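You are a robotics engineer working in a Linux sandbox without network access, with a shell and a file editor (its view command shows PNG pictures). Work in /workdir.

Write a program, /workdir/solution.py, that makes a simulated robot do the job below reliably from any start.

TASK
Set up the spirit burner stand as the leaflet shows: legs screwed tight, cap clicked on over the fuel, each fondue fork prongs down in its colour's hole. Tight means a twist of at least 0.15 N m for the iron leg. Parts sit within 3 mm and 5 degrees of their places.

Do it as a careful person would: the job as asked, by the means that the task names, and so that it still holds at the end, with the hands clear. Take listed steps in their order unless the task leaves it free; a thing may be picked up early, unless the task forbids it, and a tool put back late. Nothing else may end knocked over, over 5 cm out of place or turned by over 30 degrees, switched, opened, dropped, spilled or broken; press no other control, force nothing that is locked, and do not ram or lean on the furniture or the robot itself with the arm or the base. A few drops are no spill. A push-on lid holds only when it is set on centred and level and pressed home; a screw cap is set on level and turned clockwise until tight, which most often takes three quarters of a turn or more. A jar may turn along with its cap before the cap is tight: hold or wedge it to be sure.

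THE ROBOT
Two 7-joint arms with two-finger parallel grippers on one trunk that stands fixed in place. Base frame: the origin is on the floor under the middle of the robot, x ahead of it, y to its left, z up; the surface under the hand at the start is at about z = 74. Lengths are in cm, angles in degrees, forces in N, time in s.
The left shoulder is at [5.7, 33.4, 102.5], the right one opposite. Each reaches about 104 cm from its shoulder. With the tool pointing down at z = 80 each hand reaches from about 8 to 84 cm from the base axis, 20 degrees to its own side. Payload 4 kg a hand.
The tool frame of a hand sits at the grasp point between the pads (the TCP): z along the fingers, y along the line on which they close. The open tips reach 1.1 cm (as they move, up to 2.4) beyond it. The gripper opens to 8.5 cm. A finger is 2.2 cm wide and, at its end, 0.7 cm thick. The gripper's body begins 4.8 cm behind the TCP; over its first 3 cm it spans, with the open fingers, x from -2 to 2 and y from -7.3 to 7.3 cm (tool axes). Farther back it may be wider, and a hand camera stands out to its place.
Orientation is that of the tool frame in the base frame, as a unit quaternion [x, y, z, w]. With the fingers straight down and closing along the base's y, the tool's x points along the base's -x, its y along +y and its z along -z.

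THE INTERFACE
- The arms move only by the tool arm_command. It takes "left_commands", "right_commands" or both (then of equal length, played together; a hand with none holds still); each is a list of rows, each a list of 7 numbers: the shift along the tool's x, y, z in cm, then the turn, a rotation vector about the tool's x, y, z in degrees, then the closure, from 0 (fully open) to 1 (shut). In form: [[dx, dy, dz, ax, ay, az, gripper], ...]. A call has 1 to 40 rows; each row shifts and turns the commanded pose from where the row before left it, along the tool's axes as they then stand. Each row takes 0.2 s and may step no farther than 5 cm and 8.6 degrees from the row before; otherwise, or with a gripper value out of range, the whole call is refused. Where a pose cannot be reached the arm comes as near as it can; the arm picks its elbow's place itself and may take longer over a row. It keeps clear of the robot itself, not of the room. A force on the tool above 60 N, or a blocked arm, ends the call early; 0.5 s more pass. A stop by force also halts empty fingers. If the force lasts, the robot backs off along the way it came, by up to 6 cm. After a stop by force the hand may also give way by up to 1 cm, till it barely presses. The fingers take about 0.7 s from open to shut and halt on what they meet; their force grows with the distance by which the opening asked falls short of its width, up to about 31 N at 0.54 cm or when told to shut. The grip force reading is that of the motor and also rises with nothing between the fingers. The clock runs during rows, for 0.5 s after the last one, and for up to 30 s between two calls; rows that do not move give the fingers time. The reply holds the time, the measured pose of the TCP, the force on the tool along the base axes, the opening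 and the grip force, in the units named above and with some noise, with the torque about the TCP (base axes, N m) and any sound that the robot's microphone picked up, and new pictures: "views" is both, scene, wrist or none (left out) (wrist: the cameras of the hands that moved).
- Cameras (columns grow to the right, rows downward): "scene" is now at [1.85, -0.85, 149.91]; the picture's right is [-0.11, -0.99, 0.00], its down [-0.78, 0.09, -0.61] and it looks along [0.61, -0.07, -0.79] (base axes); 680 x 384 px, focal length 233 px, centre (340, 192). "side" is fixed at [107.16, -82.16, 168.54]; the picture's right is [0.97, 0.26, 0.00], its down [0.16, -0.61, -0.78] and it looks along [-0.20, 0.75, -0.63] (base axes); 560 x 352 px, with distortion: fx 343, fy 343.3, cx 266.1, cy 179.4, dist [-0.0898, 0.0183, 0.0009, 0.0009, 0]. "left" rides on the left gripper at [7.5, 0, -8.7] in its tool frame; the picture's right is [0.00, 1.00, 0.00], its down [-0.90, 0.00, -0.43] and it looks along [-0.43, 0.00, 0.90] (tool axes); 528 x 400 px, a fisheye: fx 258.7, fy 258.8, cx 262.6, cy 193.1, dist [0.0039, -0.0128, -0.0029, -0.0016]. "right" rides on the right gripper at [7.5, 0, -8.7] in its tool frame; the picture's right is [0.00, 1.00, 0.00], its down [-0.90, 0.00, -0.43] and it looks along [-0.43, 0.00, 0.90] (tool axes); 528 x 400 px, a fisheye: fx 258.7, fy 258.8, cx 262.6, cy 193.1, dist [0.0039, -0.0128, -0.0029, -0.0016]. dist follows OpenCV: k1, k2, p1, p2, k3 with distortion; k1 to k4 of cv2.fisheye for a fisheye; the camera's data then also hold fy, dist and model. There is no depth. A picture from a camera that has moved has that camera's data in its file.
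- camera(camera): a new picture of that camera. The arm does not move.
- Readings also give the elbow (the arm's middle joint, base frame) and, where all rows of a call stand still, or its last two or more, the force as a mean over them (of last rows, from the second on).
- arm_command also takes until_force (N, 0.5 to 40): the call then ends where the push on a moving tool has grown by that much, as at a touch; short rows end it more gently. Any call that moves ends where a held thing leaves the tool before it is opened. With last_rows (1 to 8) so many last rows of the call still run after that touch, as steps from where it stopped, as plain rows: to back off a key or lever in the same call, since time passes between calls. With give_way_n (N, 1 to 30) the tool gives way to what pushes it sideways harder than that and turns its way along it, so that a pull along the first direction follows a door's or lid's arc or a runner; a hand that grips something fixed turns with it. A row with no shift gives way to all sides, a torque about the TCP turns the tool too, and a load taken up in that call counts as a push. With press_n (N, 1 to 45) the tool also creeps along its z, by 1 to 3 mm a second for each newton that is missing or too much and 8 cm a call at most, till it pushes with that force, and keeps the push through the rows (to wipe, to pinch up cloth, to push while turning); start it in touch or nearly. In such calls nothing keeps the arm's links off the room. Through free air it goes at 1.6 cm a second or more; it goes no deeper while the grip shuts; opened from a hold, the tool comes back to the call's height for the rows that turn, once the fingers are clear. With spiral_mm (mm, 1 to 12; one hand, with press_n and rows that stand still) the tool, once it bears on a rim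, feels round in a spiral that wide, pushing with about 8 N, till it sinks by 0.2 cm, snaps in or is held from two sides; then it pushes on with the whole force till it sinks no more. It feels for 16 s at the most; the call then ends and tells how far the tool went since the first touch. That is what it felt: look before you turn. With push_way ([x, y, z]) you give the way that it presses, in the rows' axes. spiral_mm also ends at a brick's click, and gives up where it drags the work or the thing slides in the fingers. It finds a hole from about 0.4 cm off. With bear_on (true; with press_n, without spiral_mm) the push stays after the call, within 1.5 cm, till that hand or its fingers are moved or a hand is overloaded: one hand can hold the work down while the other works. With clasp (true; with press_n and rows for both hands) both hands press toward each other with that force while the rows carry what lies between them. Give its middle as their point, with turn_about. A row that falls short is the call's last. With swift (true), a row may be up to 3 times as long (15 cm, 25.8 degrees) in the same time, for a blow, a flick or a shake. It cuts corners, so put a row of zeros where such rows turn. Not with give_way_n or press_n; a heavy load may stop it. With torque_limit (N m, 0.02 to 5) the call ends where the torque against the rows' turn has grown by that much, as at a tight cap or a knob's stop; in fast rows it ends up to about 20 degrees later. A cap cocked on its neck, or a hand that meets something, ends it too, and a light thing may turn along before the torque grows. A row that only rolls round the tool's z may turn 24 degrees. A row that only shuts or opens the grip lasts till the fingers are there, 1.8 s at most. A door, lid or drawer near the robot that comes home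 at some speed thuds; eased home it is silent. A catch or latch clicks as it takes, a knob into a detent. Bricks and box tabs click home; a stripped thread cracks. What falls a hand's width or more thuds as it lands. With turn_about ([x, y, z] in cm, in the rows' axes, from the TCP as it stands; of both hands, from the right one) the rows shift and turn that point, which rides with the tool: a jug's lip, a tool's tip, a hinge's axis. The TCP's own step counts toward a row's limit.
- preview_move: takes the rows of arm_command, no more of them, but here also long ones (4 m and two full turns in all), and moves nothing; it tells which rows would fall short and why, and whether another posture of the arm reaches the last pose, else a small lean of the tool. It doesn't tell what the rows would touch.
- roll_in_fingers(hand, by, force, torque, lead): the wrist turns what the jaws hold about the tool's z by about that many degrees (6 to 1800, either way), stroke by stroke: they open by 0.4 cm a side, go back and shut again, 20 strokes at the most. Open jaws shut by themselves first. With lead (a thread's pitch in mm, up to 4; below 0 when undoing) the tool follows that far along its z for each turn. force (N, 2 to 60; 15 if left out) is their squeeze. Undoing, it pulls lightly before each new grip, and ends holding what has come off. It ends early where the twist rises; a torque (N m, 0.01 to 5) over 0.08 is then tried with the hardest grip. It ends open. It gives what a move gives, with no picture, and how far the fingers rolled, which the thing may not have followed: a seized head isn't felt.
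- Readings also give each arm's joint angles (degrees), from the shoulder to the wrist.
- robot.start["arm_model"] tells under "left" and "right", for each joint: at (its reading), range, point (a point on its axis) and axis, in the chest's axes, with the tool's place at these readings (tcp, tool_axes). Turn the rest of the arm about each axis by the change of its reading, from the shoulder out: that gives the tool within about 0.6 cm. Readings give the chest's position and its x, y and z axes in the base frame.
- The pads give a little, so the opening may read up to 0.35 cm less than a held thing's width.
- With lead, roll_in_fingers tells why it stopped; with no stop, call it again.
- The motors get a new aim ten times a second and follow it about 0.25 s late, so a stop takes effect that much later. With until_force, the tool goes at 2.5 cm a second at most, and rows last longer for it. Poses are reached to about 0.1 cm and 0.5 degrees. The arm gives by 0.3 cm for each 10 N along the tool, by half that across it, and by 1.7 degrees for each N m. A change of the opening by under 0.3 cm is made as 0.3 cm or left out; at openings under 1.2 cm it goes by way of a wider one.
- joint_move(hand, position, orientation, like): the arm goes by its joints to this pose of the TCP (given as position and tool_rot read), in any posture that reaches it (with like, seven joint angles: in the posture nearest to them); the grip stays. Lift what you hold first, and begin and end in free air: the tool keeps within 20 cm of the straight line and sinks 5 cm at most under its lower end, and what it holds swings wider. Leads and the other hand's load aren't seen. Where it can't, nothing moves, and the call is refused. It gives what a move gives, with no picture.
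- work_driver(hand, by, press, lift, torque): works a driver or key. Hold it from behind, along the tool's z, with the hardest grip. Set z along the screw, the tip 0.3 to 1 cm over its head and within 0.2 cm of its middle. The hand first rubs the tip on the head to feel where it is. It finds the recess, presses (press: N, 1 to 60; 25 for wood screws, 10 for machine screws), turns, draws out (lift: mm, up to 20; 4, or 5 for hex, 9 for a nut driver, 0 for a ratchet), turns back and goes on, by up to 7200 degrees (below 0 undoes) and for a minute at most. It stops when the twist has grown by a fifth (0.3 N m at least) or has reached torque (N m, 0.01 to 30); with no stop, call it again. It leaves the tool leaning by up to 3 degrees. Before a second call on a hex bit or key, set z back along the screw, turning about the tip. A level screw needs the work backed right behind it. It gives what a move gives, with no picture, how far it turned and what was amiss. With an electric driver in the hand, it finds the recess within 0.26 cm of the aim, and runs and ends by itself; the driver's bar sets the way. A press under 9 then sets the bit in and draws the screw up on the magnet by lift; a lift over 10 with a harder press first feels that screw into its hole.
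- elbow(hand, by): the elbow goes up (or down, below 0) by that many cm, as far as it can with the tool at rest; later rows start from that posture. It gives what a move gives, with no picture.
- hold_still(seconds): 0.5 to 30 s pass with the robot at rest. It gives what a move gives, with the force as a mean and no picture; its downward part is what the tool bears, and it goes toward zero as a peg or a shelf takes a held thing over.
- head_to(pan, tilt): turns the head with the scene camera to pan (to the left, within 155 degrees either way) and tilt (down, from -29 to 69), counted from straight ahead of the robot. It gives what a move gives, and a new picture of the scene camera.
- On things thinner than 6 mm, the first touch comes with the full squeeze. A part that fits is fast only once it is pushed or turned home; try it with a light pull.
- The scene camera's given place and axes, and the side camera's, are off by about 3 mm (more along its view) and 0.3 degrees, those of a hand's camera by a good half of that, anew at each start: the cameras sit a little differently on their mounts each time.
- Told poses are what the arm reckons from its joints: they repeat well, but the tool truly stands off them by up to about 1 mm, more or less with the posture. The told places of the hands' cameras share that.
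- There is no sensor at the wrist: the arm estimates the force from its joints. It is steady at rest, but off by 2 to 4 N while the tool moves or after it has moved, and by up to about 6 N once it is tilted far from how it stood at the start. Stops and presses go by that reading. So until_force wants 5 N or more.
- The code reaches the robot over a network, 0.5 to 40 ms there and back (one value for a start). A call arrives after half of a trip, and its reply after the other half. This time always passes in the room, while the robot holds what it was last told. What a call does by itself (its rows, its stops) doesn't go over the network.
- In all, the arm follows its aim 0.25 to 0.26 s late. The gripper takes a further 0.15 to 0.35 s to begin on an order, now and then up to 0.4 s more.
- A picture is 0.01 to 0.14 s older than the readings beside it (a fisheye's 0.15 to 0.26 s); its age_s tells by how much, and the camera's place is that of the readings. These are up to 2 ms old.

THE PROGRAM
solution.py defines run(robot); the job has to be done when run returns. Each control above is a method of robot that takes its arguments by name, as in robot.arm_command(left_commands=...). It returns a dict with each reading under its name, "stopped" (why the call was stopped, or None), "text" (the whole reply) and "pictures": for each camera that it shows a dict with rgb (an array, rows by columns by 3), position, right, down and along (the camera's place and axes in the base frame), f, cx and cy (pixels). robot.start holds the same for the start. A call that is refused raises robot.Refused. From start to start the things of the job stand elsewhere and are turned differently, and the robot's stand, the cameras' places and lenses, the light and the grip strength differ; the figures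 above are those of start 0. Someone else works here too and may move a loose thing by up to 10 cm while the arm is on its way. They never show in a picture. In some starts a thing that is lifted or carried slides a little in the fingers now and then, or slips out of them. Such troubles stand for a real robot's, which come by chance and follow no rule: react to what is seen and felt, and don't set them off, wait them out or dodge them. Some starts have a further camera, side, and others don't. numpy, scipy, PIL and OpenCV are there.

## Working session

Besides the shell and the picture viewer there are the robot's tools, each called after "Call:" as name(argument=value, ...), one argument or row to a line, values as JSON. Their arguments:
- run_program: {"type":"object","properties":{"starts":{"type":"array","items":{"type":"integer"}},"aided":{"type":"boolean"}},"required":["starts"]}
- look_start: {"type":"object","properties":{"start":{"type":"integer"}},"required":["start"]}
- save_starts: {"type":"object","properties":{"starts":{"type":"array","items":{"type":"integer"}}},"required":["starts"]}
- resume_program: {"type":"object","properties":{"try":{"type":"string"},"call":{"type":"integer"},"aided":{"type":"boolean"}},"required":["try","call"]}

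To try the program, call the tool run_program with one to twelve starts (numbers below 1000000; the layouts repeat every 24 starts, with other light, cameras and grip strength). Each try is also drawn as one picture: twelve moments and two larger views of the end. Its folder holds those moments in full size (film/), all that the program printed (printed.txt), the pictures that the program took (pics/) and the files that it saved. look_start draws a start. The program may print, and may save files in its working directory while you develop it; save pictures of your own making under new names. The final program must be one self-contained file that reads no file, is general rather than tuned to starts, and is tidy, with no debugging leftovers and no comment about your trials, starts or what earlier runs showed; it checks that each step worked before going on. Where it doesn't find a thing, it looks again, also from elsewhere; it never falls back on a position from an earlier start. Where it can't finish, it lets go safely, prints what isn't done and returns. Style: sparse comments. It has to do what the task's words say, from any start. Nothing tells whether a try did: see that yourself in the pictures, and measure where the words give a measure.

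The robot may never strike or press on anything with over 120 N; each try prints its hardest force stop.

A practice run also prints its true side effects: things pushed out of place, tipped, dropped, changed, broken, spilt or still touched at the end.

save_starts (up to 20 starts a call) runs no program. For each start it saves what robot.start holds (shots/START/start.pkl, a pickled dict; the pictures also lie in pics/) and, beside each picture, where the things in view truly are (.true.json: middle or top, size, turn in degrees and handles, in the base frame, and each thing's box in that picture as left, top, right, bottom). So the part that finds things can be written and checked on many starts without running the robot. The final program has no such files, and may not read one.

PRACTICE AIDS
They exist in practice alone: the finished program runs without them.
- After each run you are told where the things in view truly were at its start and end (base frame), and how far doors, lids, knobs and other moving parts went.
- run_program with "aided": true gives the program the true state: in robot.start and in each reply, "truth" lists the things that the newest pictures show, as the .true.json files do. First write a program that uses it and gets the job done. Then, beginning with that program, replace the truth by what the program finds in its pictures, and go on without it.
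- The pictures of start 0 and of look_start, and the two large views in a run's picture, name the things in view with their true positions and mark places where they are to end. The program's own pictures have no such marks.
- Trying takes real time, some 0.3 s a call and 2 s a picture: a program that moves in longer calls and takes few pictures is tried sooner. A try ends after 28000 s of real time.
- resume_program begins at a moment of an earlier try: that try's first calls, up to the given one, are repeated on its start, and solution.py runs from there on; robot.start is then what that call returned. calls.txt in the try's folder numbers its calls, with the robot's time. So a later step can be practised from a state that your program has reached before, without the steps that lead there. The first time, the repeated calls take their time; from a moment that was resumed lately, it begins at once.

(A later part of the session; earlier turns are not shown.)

Call:
run_program(
  starts=[331,332,333,334,336,337,338,339,340,341],
)

```text
start 331: the program ran to its end; ended at 1712 s after 941 calls; force stops 0; side effects: none; picture: runs/080_start331/film.png
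truly, at the start (base frame, cm): fondue board middle [61.6, -3.4, 77.5], turned 39.0 degrees; burner cup middle [48.4, 19.5, 75.2], turned -145.0 degrees; fuel tin middle [48.0, 30.4, 75.4], turned 8.0 degrees; pot ring middle [76.7, -44.7, 74.7], turned -46.0 degrees; small caquelon middle [50.1, -41.7, 77.4], turned 81.0 degrees; red dipping fork middle [67.3, 21.4, 76.1], turned 78.0 degrees; yellow dipping fork middle [68.2, 25.5, 76.1], turned 78.0 degrees; green dipping fork middle [69.0, 29.6, 76.1], turned 78.0 degrees; blue dipping fork middle [69.9, 33.7, 76.1], turned 78.0 degrees; iron leg middle [84.1, -10.3, 75.3], turned 33.0 degrees; iron leg middle [69.6, -25.3, 75.3], turned -44.0 degrees; iron leg middle [51.3, -23.6, 78.7], turned 77.0 degrees; burner cap middle [38.4, 26.8, 75.1], turned -165.0 degrees; leaflet middle [33.2, -3.6, 87.3], turned 91.0 degrees; fork rest middle [70.6, 27.1, 75.0], turned 78.0 degrees
truly, at the end (base frame, cm): fondue board middle [61.6, -3.5, 77.5], turned 38.0 degrees; burner cup middle [58.7, -5.8, 77.2], turned -163.0 degrees; fuel tin middle [58.8, -5.7, 77.8], turned -10.0 degrees; pot ring middle [58.7, -5.9, 85.3], turned 38.0 degrees; small caquelon middle [58.7, -9.4, 88.9], turned -91.0 degrees; red dipping fork middle [73.8, -2.1, 87.0], turned 9.0 degrees; yellow dipping fork middle [71.3, 1.0, 87.0], turned 9.0 degrees; green dipping fork middle [68.8, 4.1, 87.0], turned 9.0 degrees; blue dipping fork middle [66.3, 7.3, 87.0], turned 9.0 degrees; iron leg middle [65.0, -4.9, 80.7], turned 24.0 degrees; iron leg middle [54.7, -0.8, 80.7], turned -74.0 degrees; iron leg middle [56.3, -11.8, 80.7], turned 89.0 degrees; burner cap middle [58.7, -5.8, 78.5], turned 160.0 degrees
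126 s: the burner cup has moved

start 332: the program ran to its end; ended at 1552 s after 806 calls; force stops 0; side effects: none; picture: runs/080_start332/film.png
truly, at the start (base frame, cm): fondue board middle [53.6, -7.4, 77.5], turned -41.0 degrees; burner cup middle [73.7, -49.6, 75.2], turned -74.0 degrees; fuel tin middle [71.9, -42.0, 75.4], turned 114.0 degrees; pot ring middle [61.5, 35.0, 74.7], turned -112.0 degrees; small caquelon middle [85.5, 29.9, 77.4], turned 86.0 degrees; red dipping fork middle [55.1, -29.1, 76.1], turned -89.0 degrees; yellow dipping fork middle [55.1, -33.3, 76.1], turned -89.0 degrees; green dipping fork middle [55.2, -37.5, 76.1], turned -89.0 degrees; blue dipping fork middle [55.2, -41.7, 76.1], turned -89.0 degrees; iron leg middle [56.6, 17.3, 75.3], turned 142.0 degrees; iron leg middle [42.7, 20.1, 75.3], turned 105.0 degrees; iron leg middle [69.6, 19.7, 75.3], turned 162.0 degrees; burner cap middle [75.9, -31.6, 75.1], turned -129.0 degrees; fork rest middle [53.2, -35.4, 75.0], turned -89.0 degrees
truly, at the end (base frame, cm): fondue board middle [53.5, -7.2, 77.5], turned -41.0 degrees; burner cup middle [50.8, -4.7, 77.2], turned -28.0 degrees; fuel tin middle [50.7, -4.7, 77.8], turned 147.0 degrees; pot ring middle [50.7, -4.7, 85.3], turned -161.0 degrees; small caquelon middle [47.2, -5.2, 88.9], turned -172.0 degrees; red dipping fork middle [58.3, -18.7, 87.0], turned 95.0 degrees; yellow dipping fork middle [60.1, -16.4, 87.0], turned -12.0 degrees; green dipping fork middle [63.4, -13.2, 87.0], turned 48.0 degrees; blue dipping fork middle [65.9, -10.2, 87.0], turned 34.0 degrees; iron leg middle [52.8, -10.8, 80.7], turned 79.0 degrees; iron leg middle [54.9, 0.1, 80.7], turned 81.0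 degrees; iron leg middle [44.4, -3.5, 80.7], turned 67.0 degrees; burner cap middle [50.8, -4.7, 78.5], turned -101.0 degrees; fork rest middle [53.2, -35.4, 75.0], turned -89.0 degrees

start 333: the program ran to its end; ended at 1321 s after 631 calls; force stops 0; side effects: none; picture: runs/080_start333/film.png
truly, at the start (base frame, cm): fondue board middle [54.8, -5.7, 77.5], turned 172.0 degrees; burner cup middle [81.1, -11.9, 75.2], turned 136.0 degrees; fuel tin middle [83.7, -32.5, 75.4], turned -163.0 degrees; pot ring middle [54.0, 41.5, 74.7], turned -31.0 degrees; small caquelon middle [83.2, 36.3, 77.4], turned -102.0 degrees; red dipping fork middle [68.2, -22.9, 76.1], turned -90.0 degrees; yellow dipping fork middle [68.2, -27.1, 76.1], turned -90.0 degrees; green dipping fork middle [68.2, -31.3, 76.1], turned -90.0 degrees; blue dipping fork middle [68.2, -35.5, 76.1], turned -90.0 degrees; iron leg middle [62.0, 17.1, 75.3], turned 161.0 degrees; iron leg middle [44.9, 16.7, 75.3], turned 170.0 degrees; iron leg middle [75.2, 14.3, 75.3], turned -107.0 degrees; burner cap middle [60.3, -46.5, 75.1], turned -41.0 degrees; fork rest middle [66.2, -29.2, 75.0], turned -90.0 degrees
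truly, at the end (base frame, cm): fondue board middle [54.8, -6.0, 77.5], turned 171.0 degrees; burner cup middle [58.6, -6.5, 77.2], turned -127.0 degrees; fuel tin middle [58.6, -6.5, 77.8], turned -54.0 degrees; pot ring middle [58.5, -6.6, 85.3], turned 51.0 degrees; small caquelon middle [92.6, 35.3, 77.4], turned -97.0 degrees; red dipping fork middle [68.2, -22.9, 76.1], turned -90.0 degrees; yellow dipping fork middle [68.2, -27.1, 76.1], turned -90.0 degrees; green dipping fork middle [68.2, -31.3, 76.1], turned -90.0 degrees; blue dipping fork middle [68.2, -35.5, 76.1], turned -90.0 degrees; iron leg middle [53.5, -2.6, 80.7], turned 174.0 degrees; iron leg middle [64.5, -4.3, 80.7], turned 162.0 degrees; iron leg middle [57.5, -12.9, 80.7], turned 133.0 degrees; burner cap middle [58.6, -6.5, 78.5], turned -8.0 degrees
1049 s: the caquelon has moved
1059 s: no way is found to bring the caquelon to its place
1071 s: no way is found to bring the caquelon to its place
1093 s: no way is found to bring the caquelon to its place
1115 s: no way is found to bring the caquelon to its place
1137 s: no way is found to bring the caquelon to its place
1158 s: no way is found to bring the caquelon to its place
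1179 s: no way is found to bring the caquelon to its place
1201 s: no way is found to bring the caquelon to its place
1222 s: no way is found to bring the caquelon to its place
1245 s: no way is found to bring the caquelon to its place
1266 s: no way is found to bring the caquelon to its place
1288 s: no way is found to bring the caquelon to its place
1310 s: no way is found to bring the caquelon to its place
Not done: fit the caquelon; fit the red fork; fit the yellow fork; fit the green fork; fit the blue fork; check the stand

start 334: the program ran to its end; ended at 1448 s after 746 calls; force stops 0; side effects: none; picture: runs/080_start334/film.png
truly, at the start (base frame, cm): fondue board middle [59.9, 4.0, 77.5], turned 89.0 degrees; burner cup middle [76.8, 17.6, 75.2], turned -137.0 degrees; fuel tin middle [76.6, -3.9, 75.4], turned 41.0 degrees; pot ring middle [61.4, 38.8, 74.7], turned -86.0 degrees; small caquelon middle [85.4, 44.6, 77.4], turned 123.0 degrees; red dipping fork middle [54.3, -19.4, 76.1], turned -112.0 degrees; yellow dipping fork middle [52.7, -23.3, 76.1], turned -112.0 degrees; green dipping fork middle [51.1, -27.1, 76.1], turned -112.0 degrees; blue dipping fork middle [49.5, -31.0, 76.1], turned -112.0 degrees; iron leg middle [38.0, 19.5, 75.3], turned -150.0 degrees; iron leg middle [65.4, 24.0, 75.3], turned 173.0 degrees; iron leg middle [42.3, 7.9, 75.3], turned 116.0 degrees; burner cap middle [75.4, -38.4, 75.1], turned -9.0 degrees; fork rest middle [50.0, -24.4, 75.0], turned -112.0 degrees
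truly, at the end (base frame, cm): fondue board middle [59.6, 4.1, 77.5], turned 88.0 degrees; burner cup middle [59.4, 0.5, 77.2], turned -154.0 degrees; fuel tin middle [59.4, 0.4, 77.8], turned 99.0 degrees; pot ring middle [59.4, 0.4, 85.3], turned -152.0 degrees; small caquelon middle [61.9, -1.9, 88.9], turned -44.0 degrees; red dipping fork middle [66.5, 15.0, 87.0], turned 117.0 degrees; yellow dipping fork middle [62.4, 15.1, 87.0], turned 118.0 degrees; green dipping fork middle [58.4, 15.4, 87.0], turned 133.0 degrees; blue dipping fork middle [54.2, 15.5, 87.0], turned 133.0 degrees; iron leg middle [53.0, 0.6, 80.7], turned 77.0 degrees; iron leg middle [62.8, 5.8, 80.7], turned 154.0 degrees; burner cap middle [59.4, 0.5, 78.5], turned 33.0 degrees

start 336: the program ran to its end; ended at 1711 s after 891 calls; force stops 0; side effects: none; picture: runs/080_start336/film.png
truly, at the start (base frame, cm): fondue board middle [65.8, 8.7, 77.5], turned -96.0 degrees; burner cup middle [77.0, -15.5, 75.2], turned -16.0 degrees; fuel tin middle [90.0, -22.5, 75.4], turned 110.0 degrees; pot ring middle [46.1, 37.5, 74.7], turned -126.0 degrees; small caquelon middle [80.3, 46.0, 77.4], turned -80.0 degrees; red dipping fork middle [58.4, -13.8, 76.1], turned -99.0 degrees; yellow dipping fork middle [57.7, -17.9, 76.1], turned -99.0 degrees; green dipping fork middle [57.0, -22.1, 76.1], turned -99.0 degrees; blue dipping fork middle [56.4, -26.2, 76.1], turned -99.0 degrees; iron leg middle [39.8, 18.7, 75.3], turned 48.0 degrees; iron leg middle [51.1, 5.3, 75.3], turned -99.0 degrees; iron leg middle [83.4, 14.3, 75.3], turned 69.0 degrees; burner cap middle [71.7, -33.8, 75.1], turned 92.0 degrees; fork rest middle [55.4, -19.7, 75.0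], turned -99.0 degrees
truly, at the end (base frame, cm): fondue board middle [64.7, 10.4, 77.5], turned -93.0 degrees; burner cup middle [64.9, 14.1, 77.2], turned 9.0 degrees; fuel tin middle [64.9, 14.1, 77.8], turned 46.0 degrees; pot ring middle [64.9, 14.1, 85.3], turned -94.0 degrees; small caquelon middle [62.3, 16.5, 88.9], turned 137.0 degrees; red dipping fork middle [58.5, 0.2, 87.0], turned 117.0 degrees; yellow dipping fork middle [61.8, -0.8, 87.0], turned -18.0 degrees; green dipping fork middle [66.1, -1.1, 87.0], turned -3.0 degrees; blue dipping fork middle [70.1, -1.4, 87.0], turned -4.0 degrees; iron leg middle [61.4, 8.8, 80.7], turned 78.0 degrees; iron leg middle [71.3, 13.8, 80.7], turned -130.0 degrees; iron leg middle [62.0, 19.9, 80.7], turned 85.0 degrees; burner cap middle [64.9, 14.1, 78.5], turned 71.0 degrees
278 s: the fuel tin met something on the way down

start 337: the program ran to its end; ended at 1637 s after 919 calls; force stops 0; side effects: none; picture: runs/080_start337/film.png
truly, at the start (base frame, cm): fondue board middle [58.1, -3.5, 77.5], turned -175.0 degrees; burner cup middle [50.7, 19.5, 75.2], turned 121.0 degrees; fuel tin middle [51.6, 28.1, 75.4], turned -75.0 degrees; pot ring middle [71.3, -48.2, 74.7], turned 60.0 degrees; small caquelon middle [40.2, -45.2, 77.4], turned -90.0 degrees; red dipping fork middle [68.8, 16.6, 76.1], turned 88.0 degrees; yellow dipping fork middle [68.9, 20.8, 76.1], turned 88.0 degrees; green dipping fork middle [69.1, 25.0, 76.1], turned 88.0 degrees; blue dipping fork middle [69.3, 29.2, 76.1], turned 88.0 degrees; iron leg middle [80.1, -8.3, 75.3], turned -12.0 degrees; iron leg middle [73.1, -30.0, 75.3], turned -171.0 degrees; iron leg middle [54.1, -51.4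, 75.3], turned -11.0 degrees; burner cap middle [39.9, 30.8, 75.1], turned 67.0 degrees; leaflet middle [31.1, -9.5, 87.3], turned 90.0 degrees; fork rest middle [71.0, 22.9, 75.0], turned 88.0 degrees
truly, at the end (base frame, cm): fondue board middle [58.1, -3.4, 77.5], turned -175.0 degrees; burner cup middle [61.8, -3.2, 77.2], turned 110.0 degrees; fuel tin middle [61.8, -3.2, 77.8], turned -97.0 degrees; pot ring middle [61.7, -3.1, 85.3], turned 65.0 degrees; small caquelon middle [63.8, -0.3, 88.9], turned 55.0 degrees; red dipping fork middle [46.6, 1.0, 87.0], turned -24.0 degrees; yellow dipping fork middle [47.7, -2.0, 87.0], turned 125.0 degrees; green dipping fork middle [48.0, -6.0, 87.0], turned 125.0 degrees; blue dipping fork middle [48.5, -10.5, 87.0], turned 80.0 degrees; iron leg middle [56.0, -0.4, 80.7], turned -68.0 degrees; iron leg middle [67.1, 0.5, 80.7], turned -96.0 degrees; iron leg middle [62.4, -9.5, 80.7], turned -83.0 degrees; burner cap middle [61.8, -3.2, 78.5], turned 38.0 degrees

start 338: the program ran to its end; ended at 1640 s after 915 calls; force stops 0; side effects: none; picture: runs/080_start338/film.png
truly, at the start (base frame, cm): fondue board middle [63.4, -2.4, 77.5], turned 91.0 degrees; burner cup middle [47.5, 2.5, 75.2], turned 8.0 degrees; fuel tin middle [44.1, 24.4, 75.4], turned -71.0 degrees; pot ring middle [76.3, -35.3, 74.7], turned 75.0 degrees; small caquelon middle [50.1, -42.6, 77.4], turned 84.0 degrees; red dipping fork middle [68.5, 18.2, 76.1], turned 73.0 degrees; yellow dipping fork middle [69.7, 22.2, 76.1], turned 73.0 degrees; green dipping fork middle [70.9, 26.2, 76.1], turned 73.0 degrees; blue dipping fork middle [72.2, 30.2, 76.1], turned 73.0 degrees; iron leg middle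 [78.1, -2.0, 75.3], turned -111.0 degrees; iron leg middle [82.0, -17.3, 75.3], turned -144.0 degrees; iron leg middle [69.1, -21.6, 75.3], turned 144.0 degrees; burner cap middle [57.2, 41.7, 75.1], turned -89.0 degrees; leaflet middle [32.6, -3.0, 87.3], turned 90.0 degrees; fork rest middle [72.2, 23.6, 75.0], turned 73.0 degrees
truly, at the end (base frame, cm): fondue board middle [63.3, -2.6, 77.5], turned 91.0 degrees; burner cup middle [63.4, -6.3, 77.2], turned 25.0 degrees; fuel tin middle [63.4, -6.4, 77.8], turned -101.0 degrees; pot ring middle [63.3, -6.4, 85.3], turned 91.0 degrees; small caquelon middle [66.0, -8.6, 88.9], turned -39.0 degrees; red dipping fork middle [69.3, 7.7, 87.0], turned 16.0 degrees; yellow dipping fork middle [65.5, 8.5, 87.0], turned 120.0 degrees; green dipping fork middle [61.6, 8.4, 87.0], turned 120.0 degrees; blue dipping fork middle [57.6, 8.4, 87.0], turned 120.0 degrees; iron leg middle [57.0, -6.4, 80.7], turned -70.0 degrees; iron leg middle [66.6, -11.8, 80.7], turned -69.0 degrees; iron leg middle [66.5, -0.7, 80.7], turned 48.0 degrees; burner cap middle [63.4, -6.3, 78.5], turned -118.0 degrees

start 339: the program ran to its end; ended at 1419 s after 735 calls; force stops 0; side effects: none; picture: runs/080_start339/film.png
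truly, at the start (base frame, cm): fondue board middle [56.3, 2.9, 77.5], turned 8.0 degrees; burner cup middle [78.4, -37.2, 75.2], turned 92.0 degrees; fuel tin middle [79.6, -16.5, 75.4], turned 102.0 degrees; pot ring middle [58.3, 41.0, 74.7], turned -94.0 degrees; small caquelon middle [81.5, 40.7, 77.4], turned -45.0 degrees; red dipping fork middle [53.4, -14.6, 76.1], turned -81.0 degrees; yellow dipping fork middle [54.0, -18.8, 76.1], turned -81.0 degrees; green dipping fork middle [54.7, -22.9, 76.1], turned -81.0 degrees; blue dipping fork middle [55.4, -27.0, 76.1], turned -81.0 degrees; iron leg middle [45.1, 19.1, 75.3], turned 104.0 degrees; iron leg middle [38.7, 22.7, 75.3], turned -70.0 degrees; iron leg middle [57.3, 21.3, 75.3], turned 48.0 degrees; burner cap middle [58.7, -43.9, 75.1], turned -179.0 degrees; fork rest middle [52.4, -21.1, 75.0], turned -81.0 degrees
truly, at the end (base frame, cm): fondue board middle [56.2, 3.0, 77.5], turned 8.0 degrees; burner cup middle [52.4, 2.5, 77.2], turned 175.0 degrees; fuel tin middle [52.4, 2.6, 77.8], turned -175.0 degrees; pot ring middle [52.5, 2.5, 85.3], turned -112.0 degrees; small caquelon middle [50.6, -0.6, 88.9], turned -123.0 degrees; red dipping fork middle [67.9, -1.3, 87.0], turned 128.0 degrees; yellow dipping fork middle [67.4, 1.9, 87.0], turned 37.0 degrees; green dipping fork middle [66.8, 6.0, 87.0], turned 38.0 degrees; blue dipping fork middle [65.9, 9.8, 87.0], turned -22.0 degrees; iron leg middle [58.4, 0.0, 80.7], turned 148.0 degrees; iron leg middle [51.6, 8.8, 80.7], turned 44.0 degrees; iron leg middle [47.4, -1.4, 80.7], turned 57.0 degrees; burner cap middle [52.4, 2.5, 78.5], turned -126.0 degrees

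start 340: the program ran to its end; ended at 1493 s after 819 calls; force stops 0; side effects: none; picture: runs/080_start340/film.png
truly, at the start (base frame, cm): fondue board middle [59.6, 3.6, 77.5], turned 99.0 degrees; burner cup middle [55.0, -43.0, 75.2], turned -16.0 degrees; fuel tin middle [76.5, -41.8, 75.4], turned -121.0 degrees; pot ring middle [42.6, 35.4, 74.7], turned -13.0 degrees; small caquelon middle [75.9, 34.2, 77.4], turned -88.0 degrees; red dipping fork middle [61.9, -17.4, 76.1], turned -83.0 degrees; yellow dipping fork middle [62.4, -21.6, 76.1], turned -83.0 degrees; green dipping fork middle [62.9, -25.8, 76.1], turned -83.0 degrees; blue dipping fork middle [63.4, -29.9, 76.1], turned -83.0 degrees; iron leg middle [31.8, 8.0, 75.3], turned 48.0 degrees; iron leg middle [57.6, 35.7, 75.3], turned -67.0 degrees; iron leg middle [76.9, 13.4, 75.3], turned 9.0 degrees; burner cap middle [82.4, -27.8, 75.1], turned 145.0 degrees; fork rest middle [60.6, -23.9, 75.0], turned -83.0 degrees
truly, at the end (base frame, cm): fondue board middle [59.6, 3.6, 77.5], turned 99.0 degrees; burner cup middle [60.1, -0.1, 77.2], turned 22.0 degrees; fuel tin middle [60.1, -0.2, 77.8], turned -85.0 degrees; pot ring middle [60.1, -0.1, 85.3], turned 99.0 degrees; small caquelon middle [63.1, -1.8, 88.9], turned -30.0 degrees; red dipping fork middle [63.8, 14.5, 87.0], turned -6.0 degrees; yellow dipping fork middle [59.5, 14.9, 87.0], turned 129.0 degrees; green dipping fork middle [56.6, 14.3, 87.0], turned 128.0 degrees; blue dipping fork middle [52.5, 13.1, 87.0], turned 69.0 degrees; iron leg middle [53.8, -1.1, 80.7], turned -135.0 degrees; iron leg middle [64.1, -5.1, 80.7], turned 75.0 degrees; iron leg middle [62.5, 5.8, 80.7],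 turned 155.0 degrees; burner cap middle [60.1, -0.1, 78.5], turned -132.0 degrees

start 341: the program ran to its end; ended at 2025 s after 1175 calls; force stops 0; side effects: none; picture: runs/080_start341/film.png
truly, at the start (base frame, cm): fondue board middle [70.9, -5.9, 77.5], turned -89.0 degrees; burner cup middle [66.7, 36.8, 75.2], turned -133.0 degrees; fuel tin middle [79.5, 28.2, 75.4], turned -79.0 degrees; pot ring middle [78.6, -38.4, 74.7], turned -8.0 degrees; small caquelon middle [43.7, -42.3, 77.4], turned -139.0 degrees; red dipping fork middle [60.7, 13.1, 76.1], turned 92.0 degrees; yellow dipping fork middle [60.5, 17.2, 76.1], turned 92.0 degrees; green dipping fork middle [60.4, 21.4, 76.1], turned 92.0 degrees; blue dipping fork middle [60.3, 25.6, 76.1], turned 92.0 degrees; iron leg middle [85.9, 10.8, 75.3], turned 60.0 degrees; iron leg middle [52.5, 1.5, 75.3], turned 107.0 degrees; iron leg middle [54.0, -13.4, 75.3], turned -127.0 degrees; burner cap middle [52.7, 35.0, 75.1], turned -125.0 degrees; leaflet middle [36.1, -4.5, 87.3], turned 90.0 degrees; fork rest middle [62.5, 19.4, 75.0], turned 92.0 degrees
truly, at the end (base frame, cm): fondue board middle [62.5, -7.5, 77.5], turned -76.0 degrees; burner cup middle [61.7, -3.9, 77.2], turned -165.0 degrees; fuel tin middle [61.7, -3.8, 77.8], turned -124.0 degrees; pot ring middle [61.6, -3.8, 85.3], turned 44.0 degrees; small caquelon middle [58.5, -2.2, 88.9], turned 154.0 degrees; red dipping fork middle [58.7, -19.5, 87.0], turned 104.0 degrees; yellow dipping fork middle [63.0, -17.9, 87.0], turned -165.0 degrees; green dipping fork middle [67.1, -16.7, 87.0], turned -180.0 degrees; blue dipping fork middle [70.9, -17.0, 87.0], turned -1.0 degrees; iron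 leg middle [57.2, 0.8, 80.7], turned 13.0 degrees; iron leg middle [67.8, -2.3, 80.7], turned 5.0 degrees; iron leg middle [59.8, -10.0, 80.7], turned -84.0 degrees; burner cap middle [61.7, -3.9, 78.5], turned -158.0 degrees
1496 s: the yellow fork does not go into its place
```

```bash
cd /workdir && md5sum solution.py runs/080_*/solution.py | head -3 && cat chk.py
```

```text
7c342106e64b61966eb22c335110ef80  solution.py
7c342106e64b61966eb22c335110ef80  runs/080_start331/solution.py
7c342106e64b61966eb22c335110ef80  runs/080_start332/solution.py
import numpy as np,sys
def chk(rows):
    for r in rows.strip().split('\n'):
        v=list(map(float,r.split()));n,bx,by,yaw,rx,ry,ryaw,px,py,pyaw=v[:10];F=np.array(v[10:]).reshape(4,2)
        c,s=np.cos(np.radians(yaw)),np.sin(np.radians(yaw));R=np.array([[c,-s],[s,c]]);o=np.array([bx,by])-R@[3.75,0]
        pot=np.array([px,py])-3.49*np.array([np.cos(np.radians(pyaw)),np.sin(np.radians(pyaw))])
        off=[np.linalg.norm(f-o-R@[14.5,4*i-6]) for i,f in enumerate(F)]
        print(int(n),'ring %.2f %+.0f pot %.2f (to ring %.2f) %+.0f'%(np.linalg.norm([rx,ry]-o),(ryaw-yaw+60)%120-60,np.linalg.norm(pot-o),np.linalg.norm(pot-[rx,ry]),(pyaw-yaw-230+180)%360-180),'forks off axis',np.round(off,1))
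chk(sys.stdin.read())
```

```bash
cd /workdir && python chk.py <<'E'
331 61.6 -3.5 38 58.7 -5.9 38 58.7 -9.4 -91 73.8 -2.1 71.3 1.0 68.8 4.1 66.3 7.3
332 53.5 -7.2 -41 50.7 -4.7 -161 47.2 -5.2 -172 58.3 -18.7 60.1 -16.4 63.4 -13.2 65.9 -10.2
334 59.6 4.1 88 59.4 0.4 -152 61.9 -1.9 -44 66.5 15.0 62.4 15.1 58.4 15.4 54.2 15.5
336 64.7 10.4 -93 64.9 14.1 -94 62.3 16.5 137 58.5 0.2 61.8 -0.8 66.1 -1.1 70.1 -1.4
337 58.1 -3.4 -175 61.7 -3.1 65 63.8 -0.3 55 46.6 1.0 47.7 -2.0 48.0 -6.0 48.5 -10.5
338 63.3 -2.6 91 63.3 -6.4 91 66.0 -8.6 -39 69.3 7.7 65.5 8.5 61.6 8.4 57.6 8.4
339 56.2 3.0 8 52.5 2.5 -112 50.6 -0.6 -123 67.9 -1.3 67.4 1.9 66.8 6.0 65.9 9.8
340 59.6 3.6 99 60.1 -0.1 99 63.1 -1.8 -30 63.8 14.5 59.5 14.9 56.6 14.3 52.5 13.1
341 62.5 -7.5 -76 61.6 -3.8 44 58.5 -2.2 154 58.7 -19.5 63.0 -17.9 67.1 -16.7 70.9 -17.0
E
ls runs/080_start334 runs/080_start334/film; tail -30 runs/080_start334/printed.txt
```

```text
331 ring 0.11 +0 pot 0.15 (to ring 0.06) +1 forks off axis [0.5 0.5 0.6 0.6]
332 ring 0.05 +0 pot 0.03 (to ring 0.05) -1 forks off axis [0.6 0.7 0.7 0.6]
334 ring 0.08 +0 pot 0.19 (to ring 0.12) -2 forks off axis [0.6 0.5 0.6 0.5]
336 ring 0.05 -1 pot 0.05 (to ring 0.05) +0 forks off axis [0.4 0.7 0.7 0.8]
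337 ring 0.14 +0 pot 0.09 (to ring 0.11) +0 forks off axis [0.7 0.6 0.5 0.6]
338 ring 0.08 +0 pot 0.09 (to ring 0.01) +0 forks off axis [0.6 0.5 0.6 0.6]
339 ring 0.03 +0 pot 0.15 (to ring 0.17) -1 forks off axis [0.3 0.7 0.5 0.6]
340 ring 0.09 +0 pot 0.12 (to ring 0.05) +1 forks off axis [0.7 0.5 0.8 0.5]
341 ring 0.06 +0 pot 0.14 (to ring 0.08) +0 forks off axis [0.6 0.5 0.7 0.5]
runs/080_start334:
calls.txt
film
film.png
pics
printed.txt
solution.py

runs/080_start334/film:
00_0s.png
01_43s.png
02_120s.png
03_208s.png
04_471s.png
05_601s.png
06_740s.png
07_977s.png
08_1156s.png
09_1257s.png
10_1338s.png
11_1448s.png
```

View /workdir/runs/080_start334/film.png

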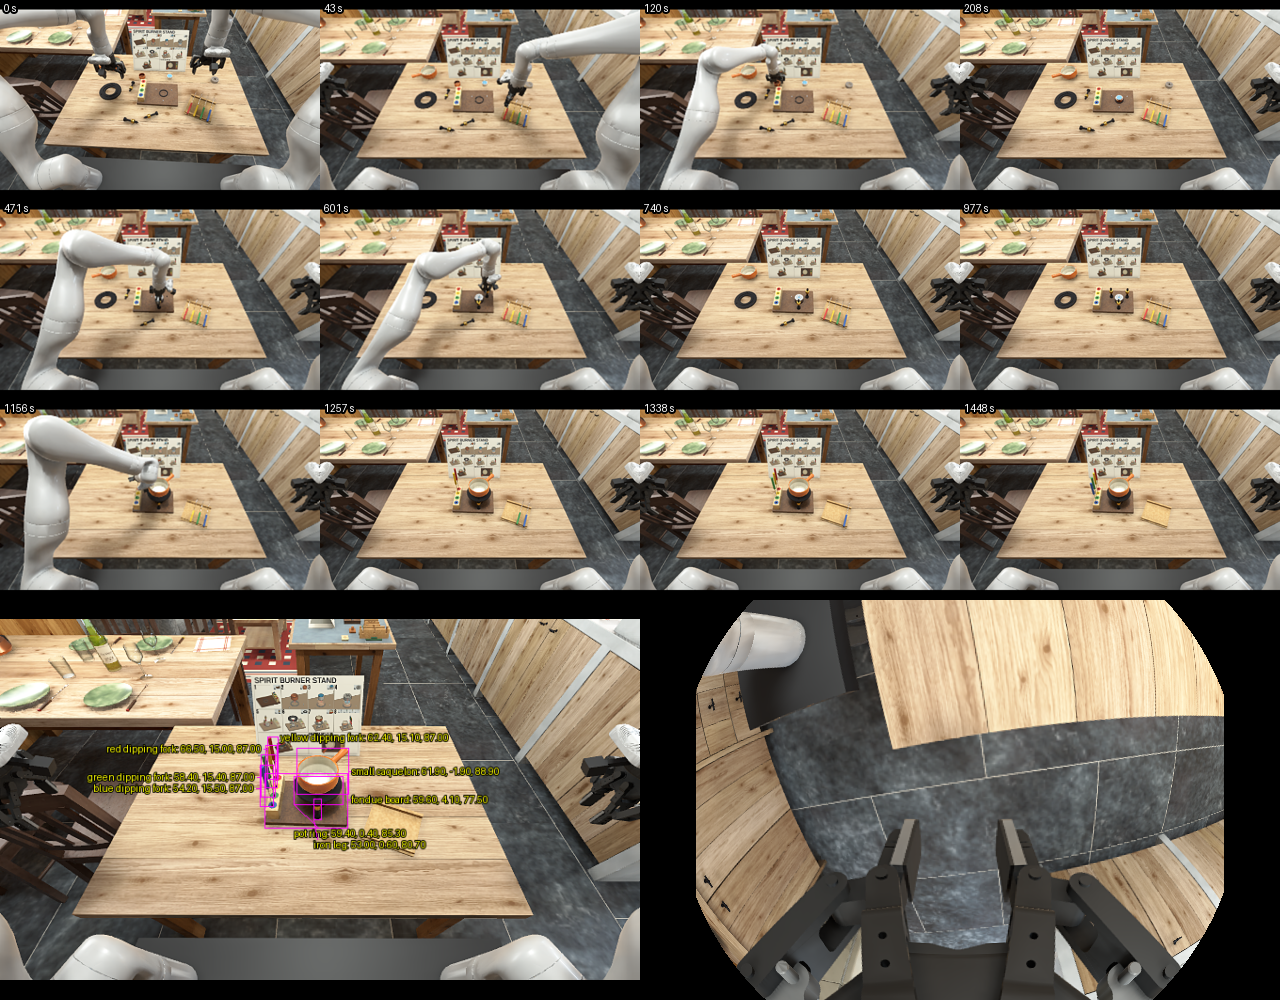

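```bash
cd /workdir && for d in runs/080_*; do echo "== $d"; cat $d/printed.txt; done
```

```text
== runs/080_start331
126 s: the burner cup has moved
== runs/080_start332
== runs/080_start333
1049 s: the caquelon has moved
1059 s: no way is found to bring the caquelon to its place
1071 s: no way is found to bring the caquelon to its place
1093 s: no way is found to bring the caquelon to its place
1115 s: no way is found to bring the caquelon to its place
1137 s: no way is found to bring the caquelon to its place
1158 s: no way is found to bring the caquelon to its place
1179 s: no way is found to bring the caquelon to its place
1201 s: no way is found to bring the caquelon to its place
1222 s: no way is found to bring the caquelon to its place
1245 s: no way is found to bring the caquelon to its place
1266 s: no way is found to bring the caquelon to its place
1288 s: no way is found to bring the caquelon to its place
1310 s: no way is found to bring the caquelon to its place
Not done: fit the caquelon; fit the red fork; fit the yellow fork; fit the green fork; fit the blue fork; check the stand
== runs/080_start334
== runs/080_start336
278 s: the fuel tin met something on the way down
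== runs/080_start337
== runs/080_start338
== runs/080_start339
== runs/080_start340
== runs/080_start341
1496 s: the yellow fork does not go into its place
```

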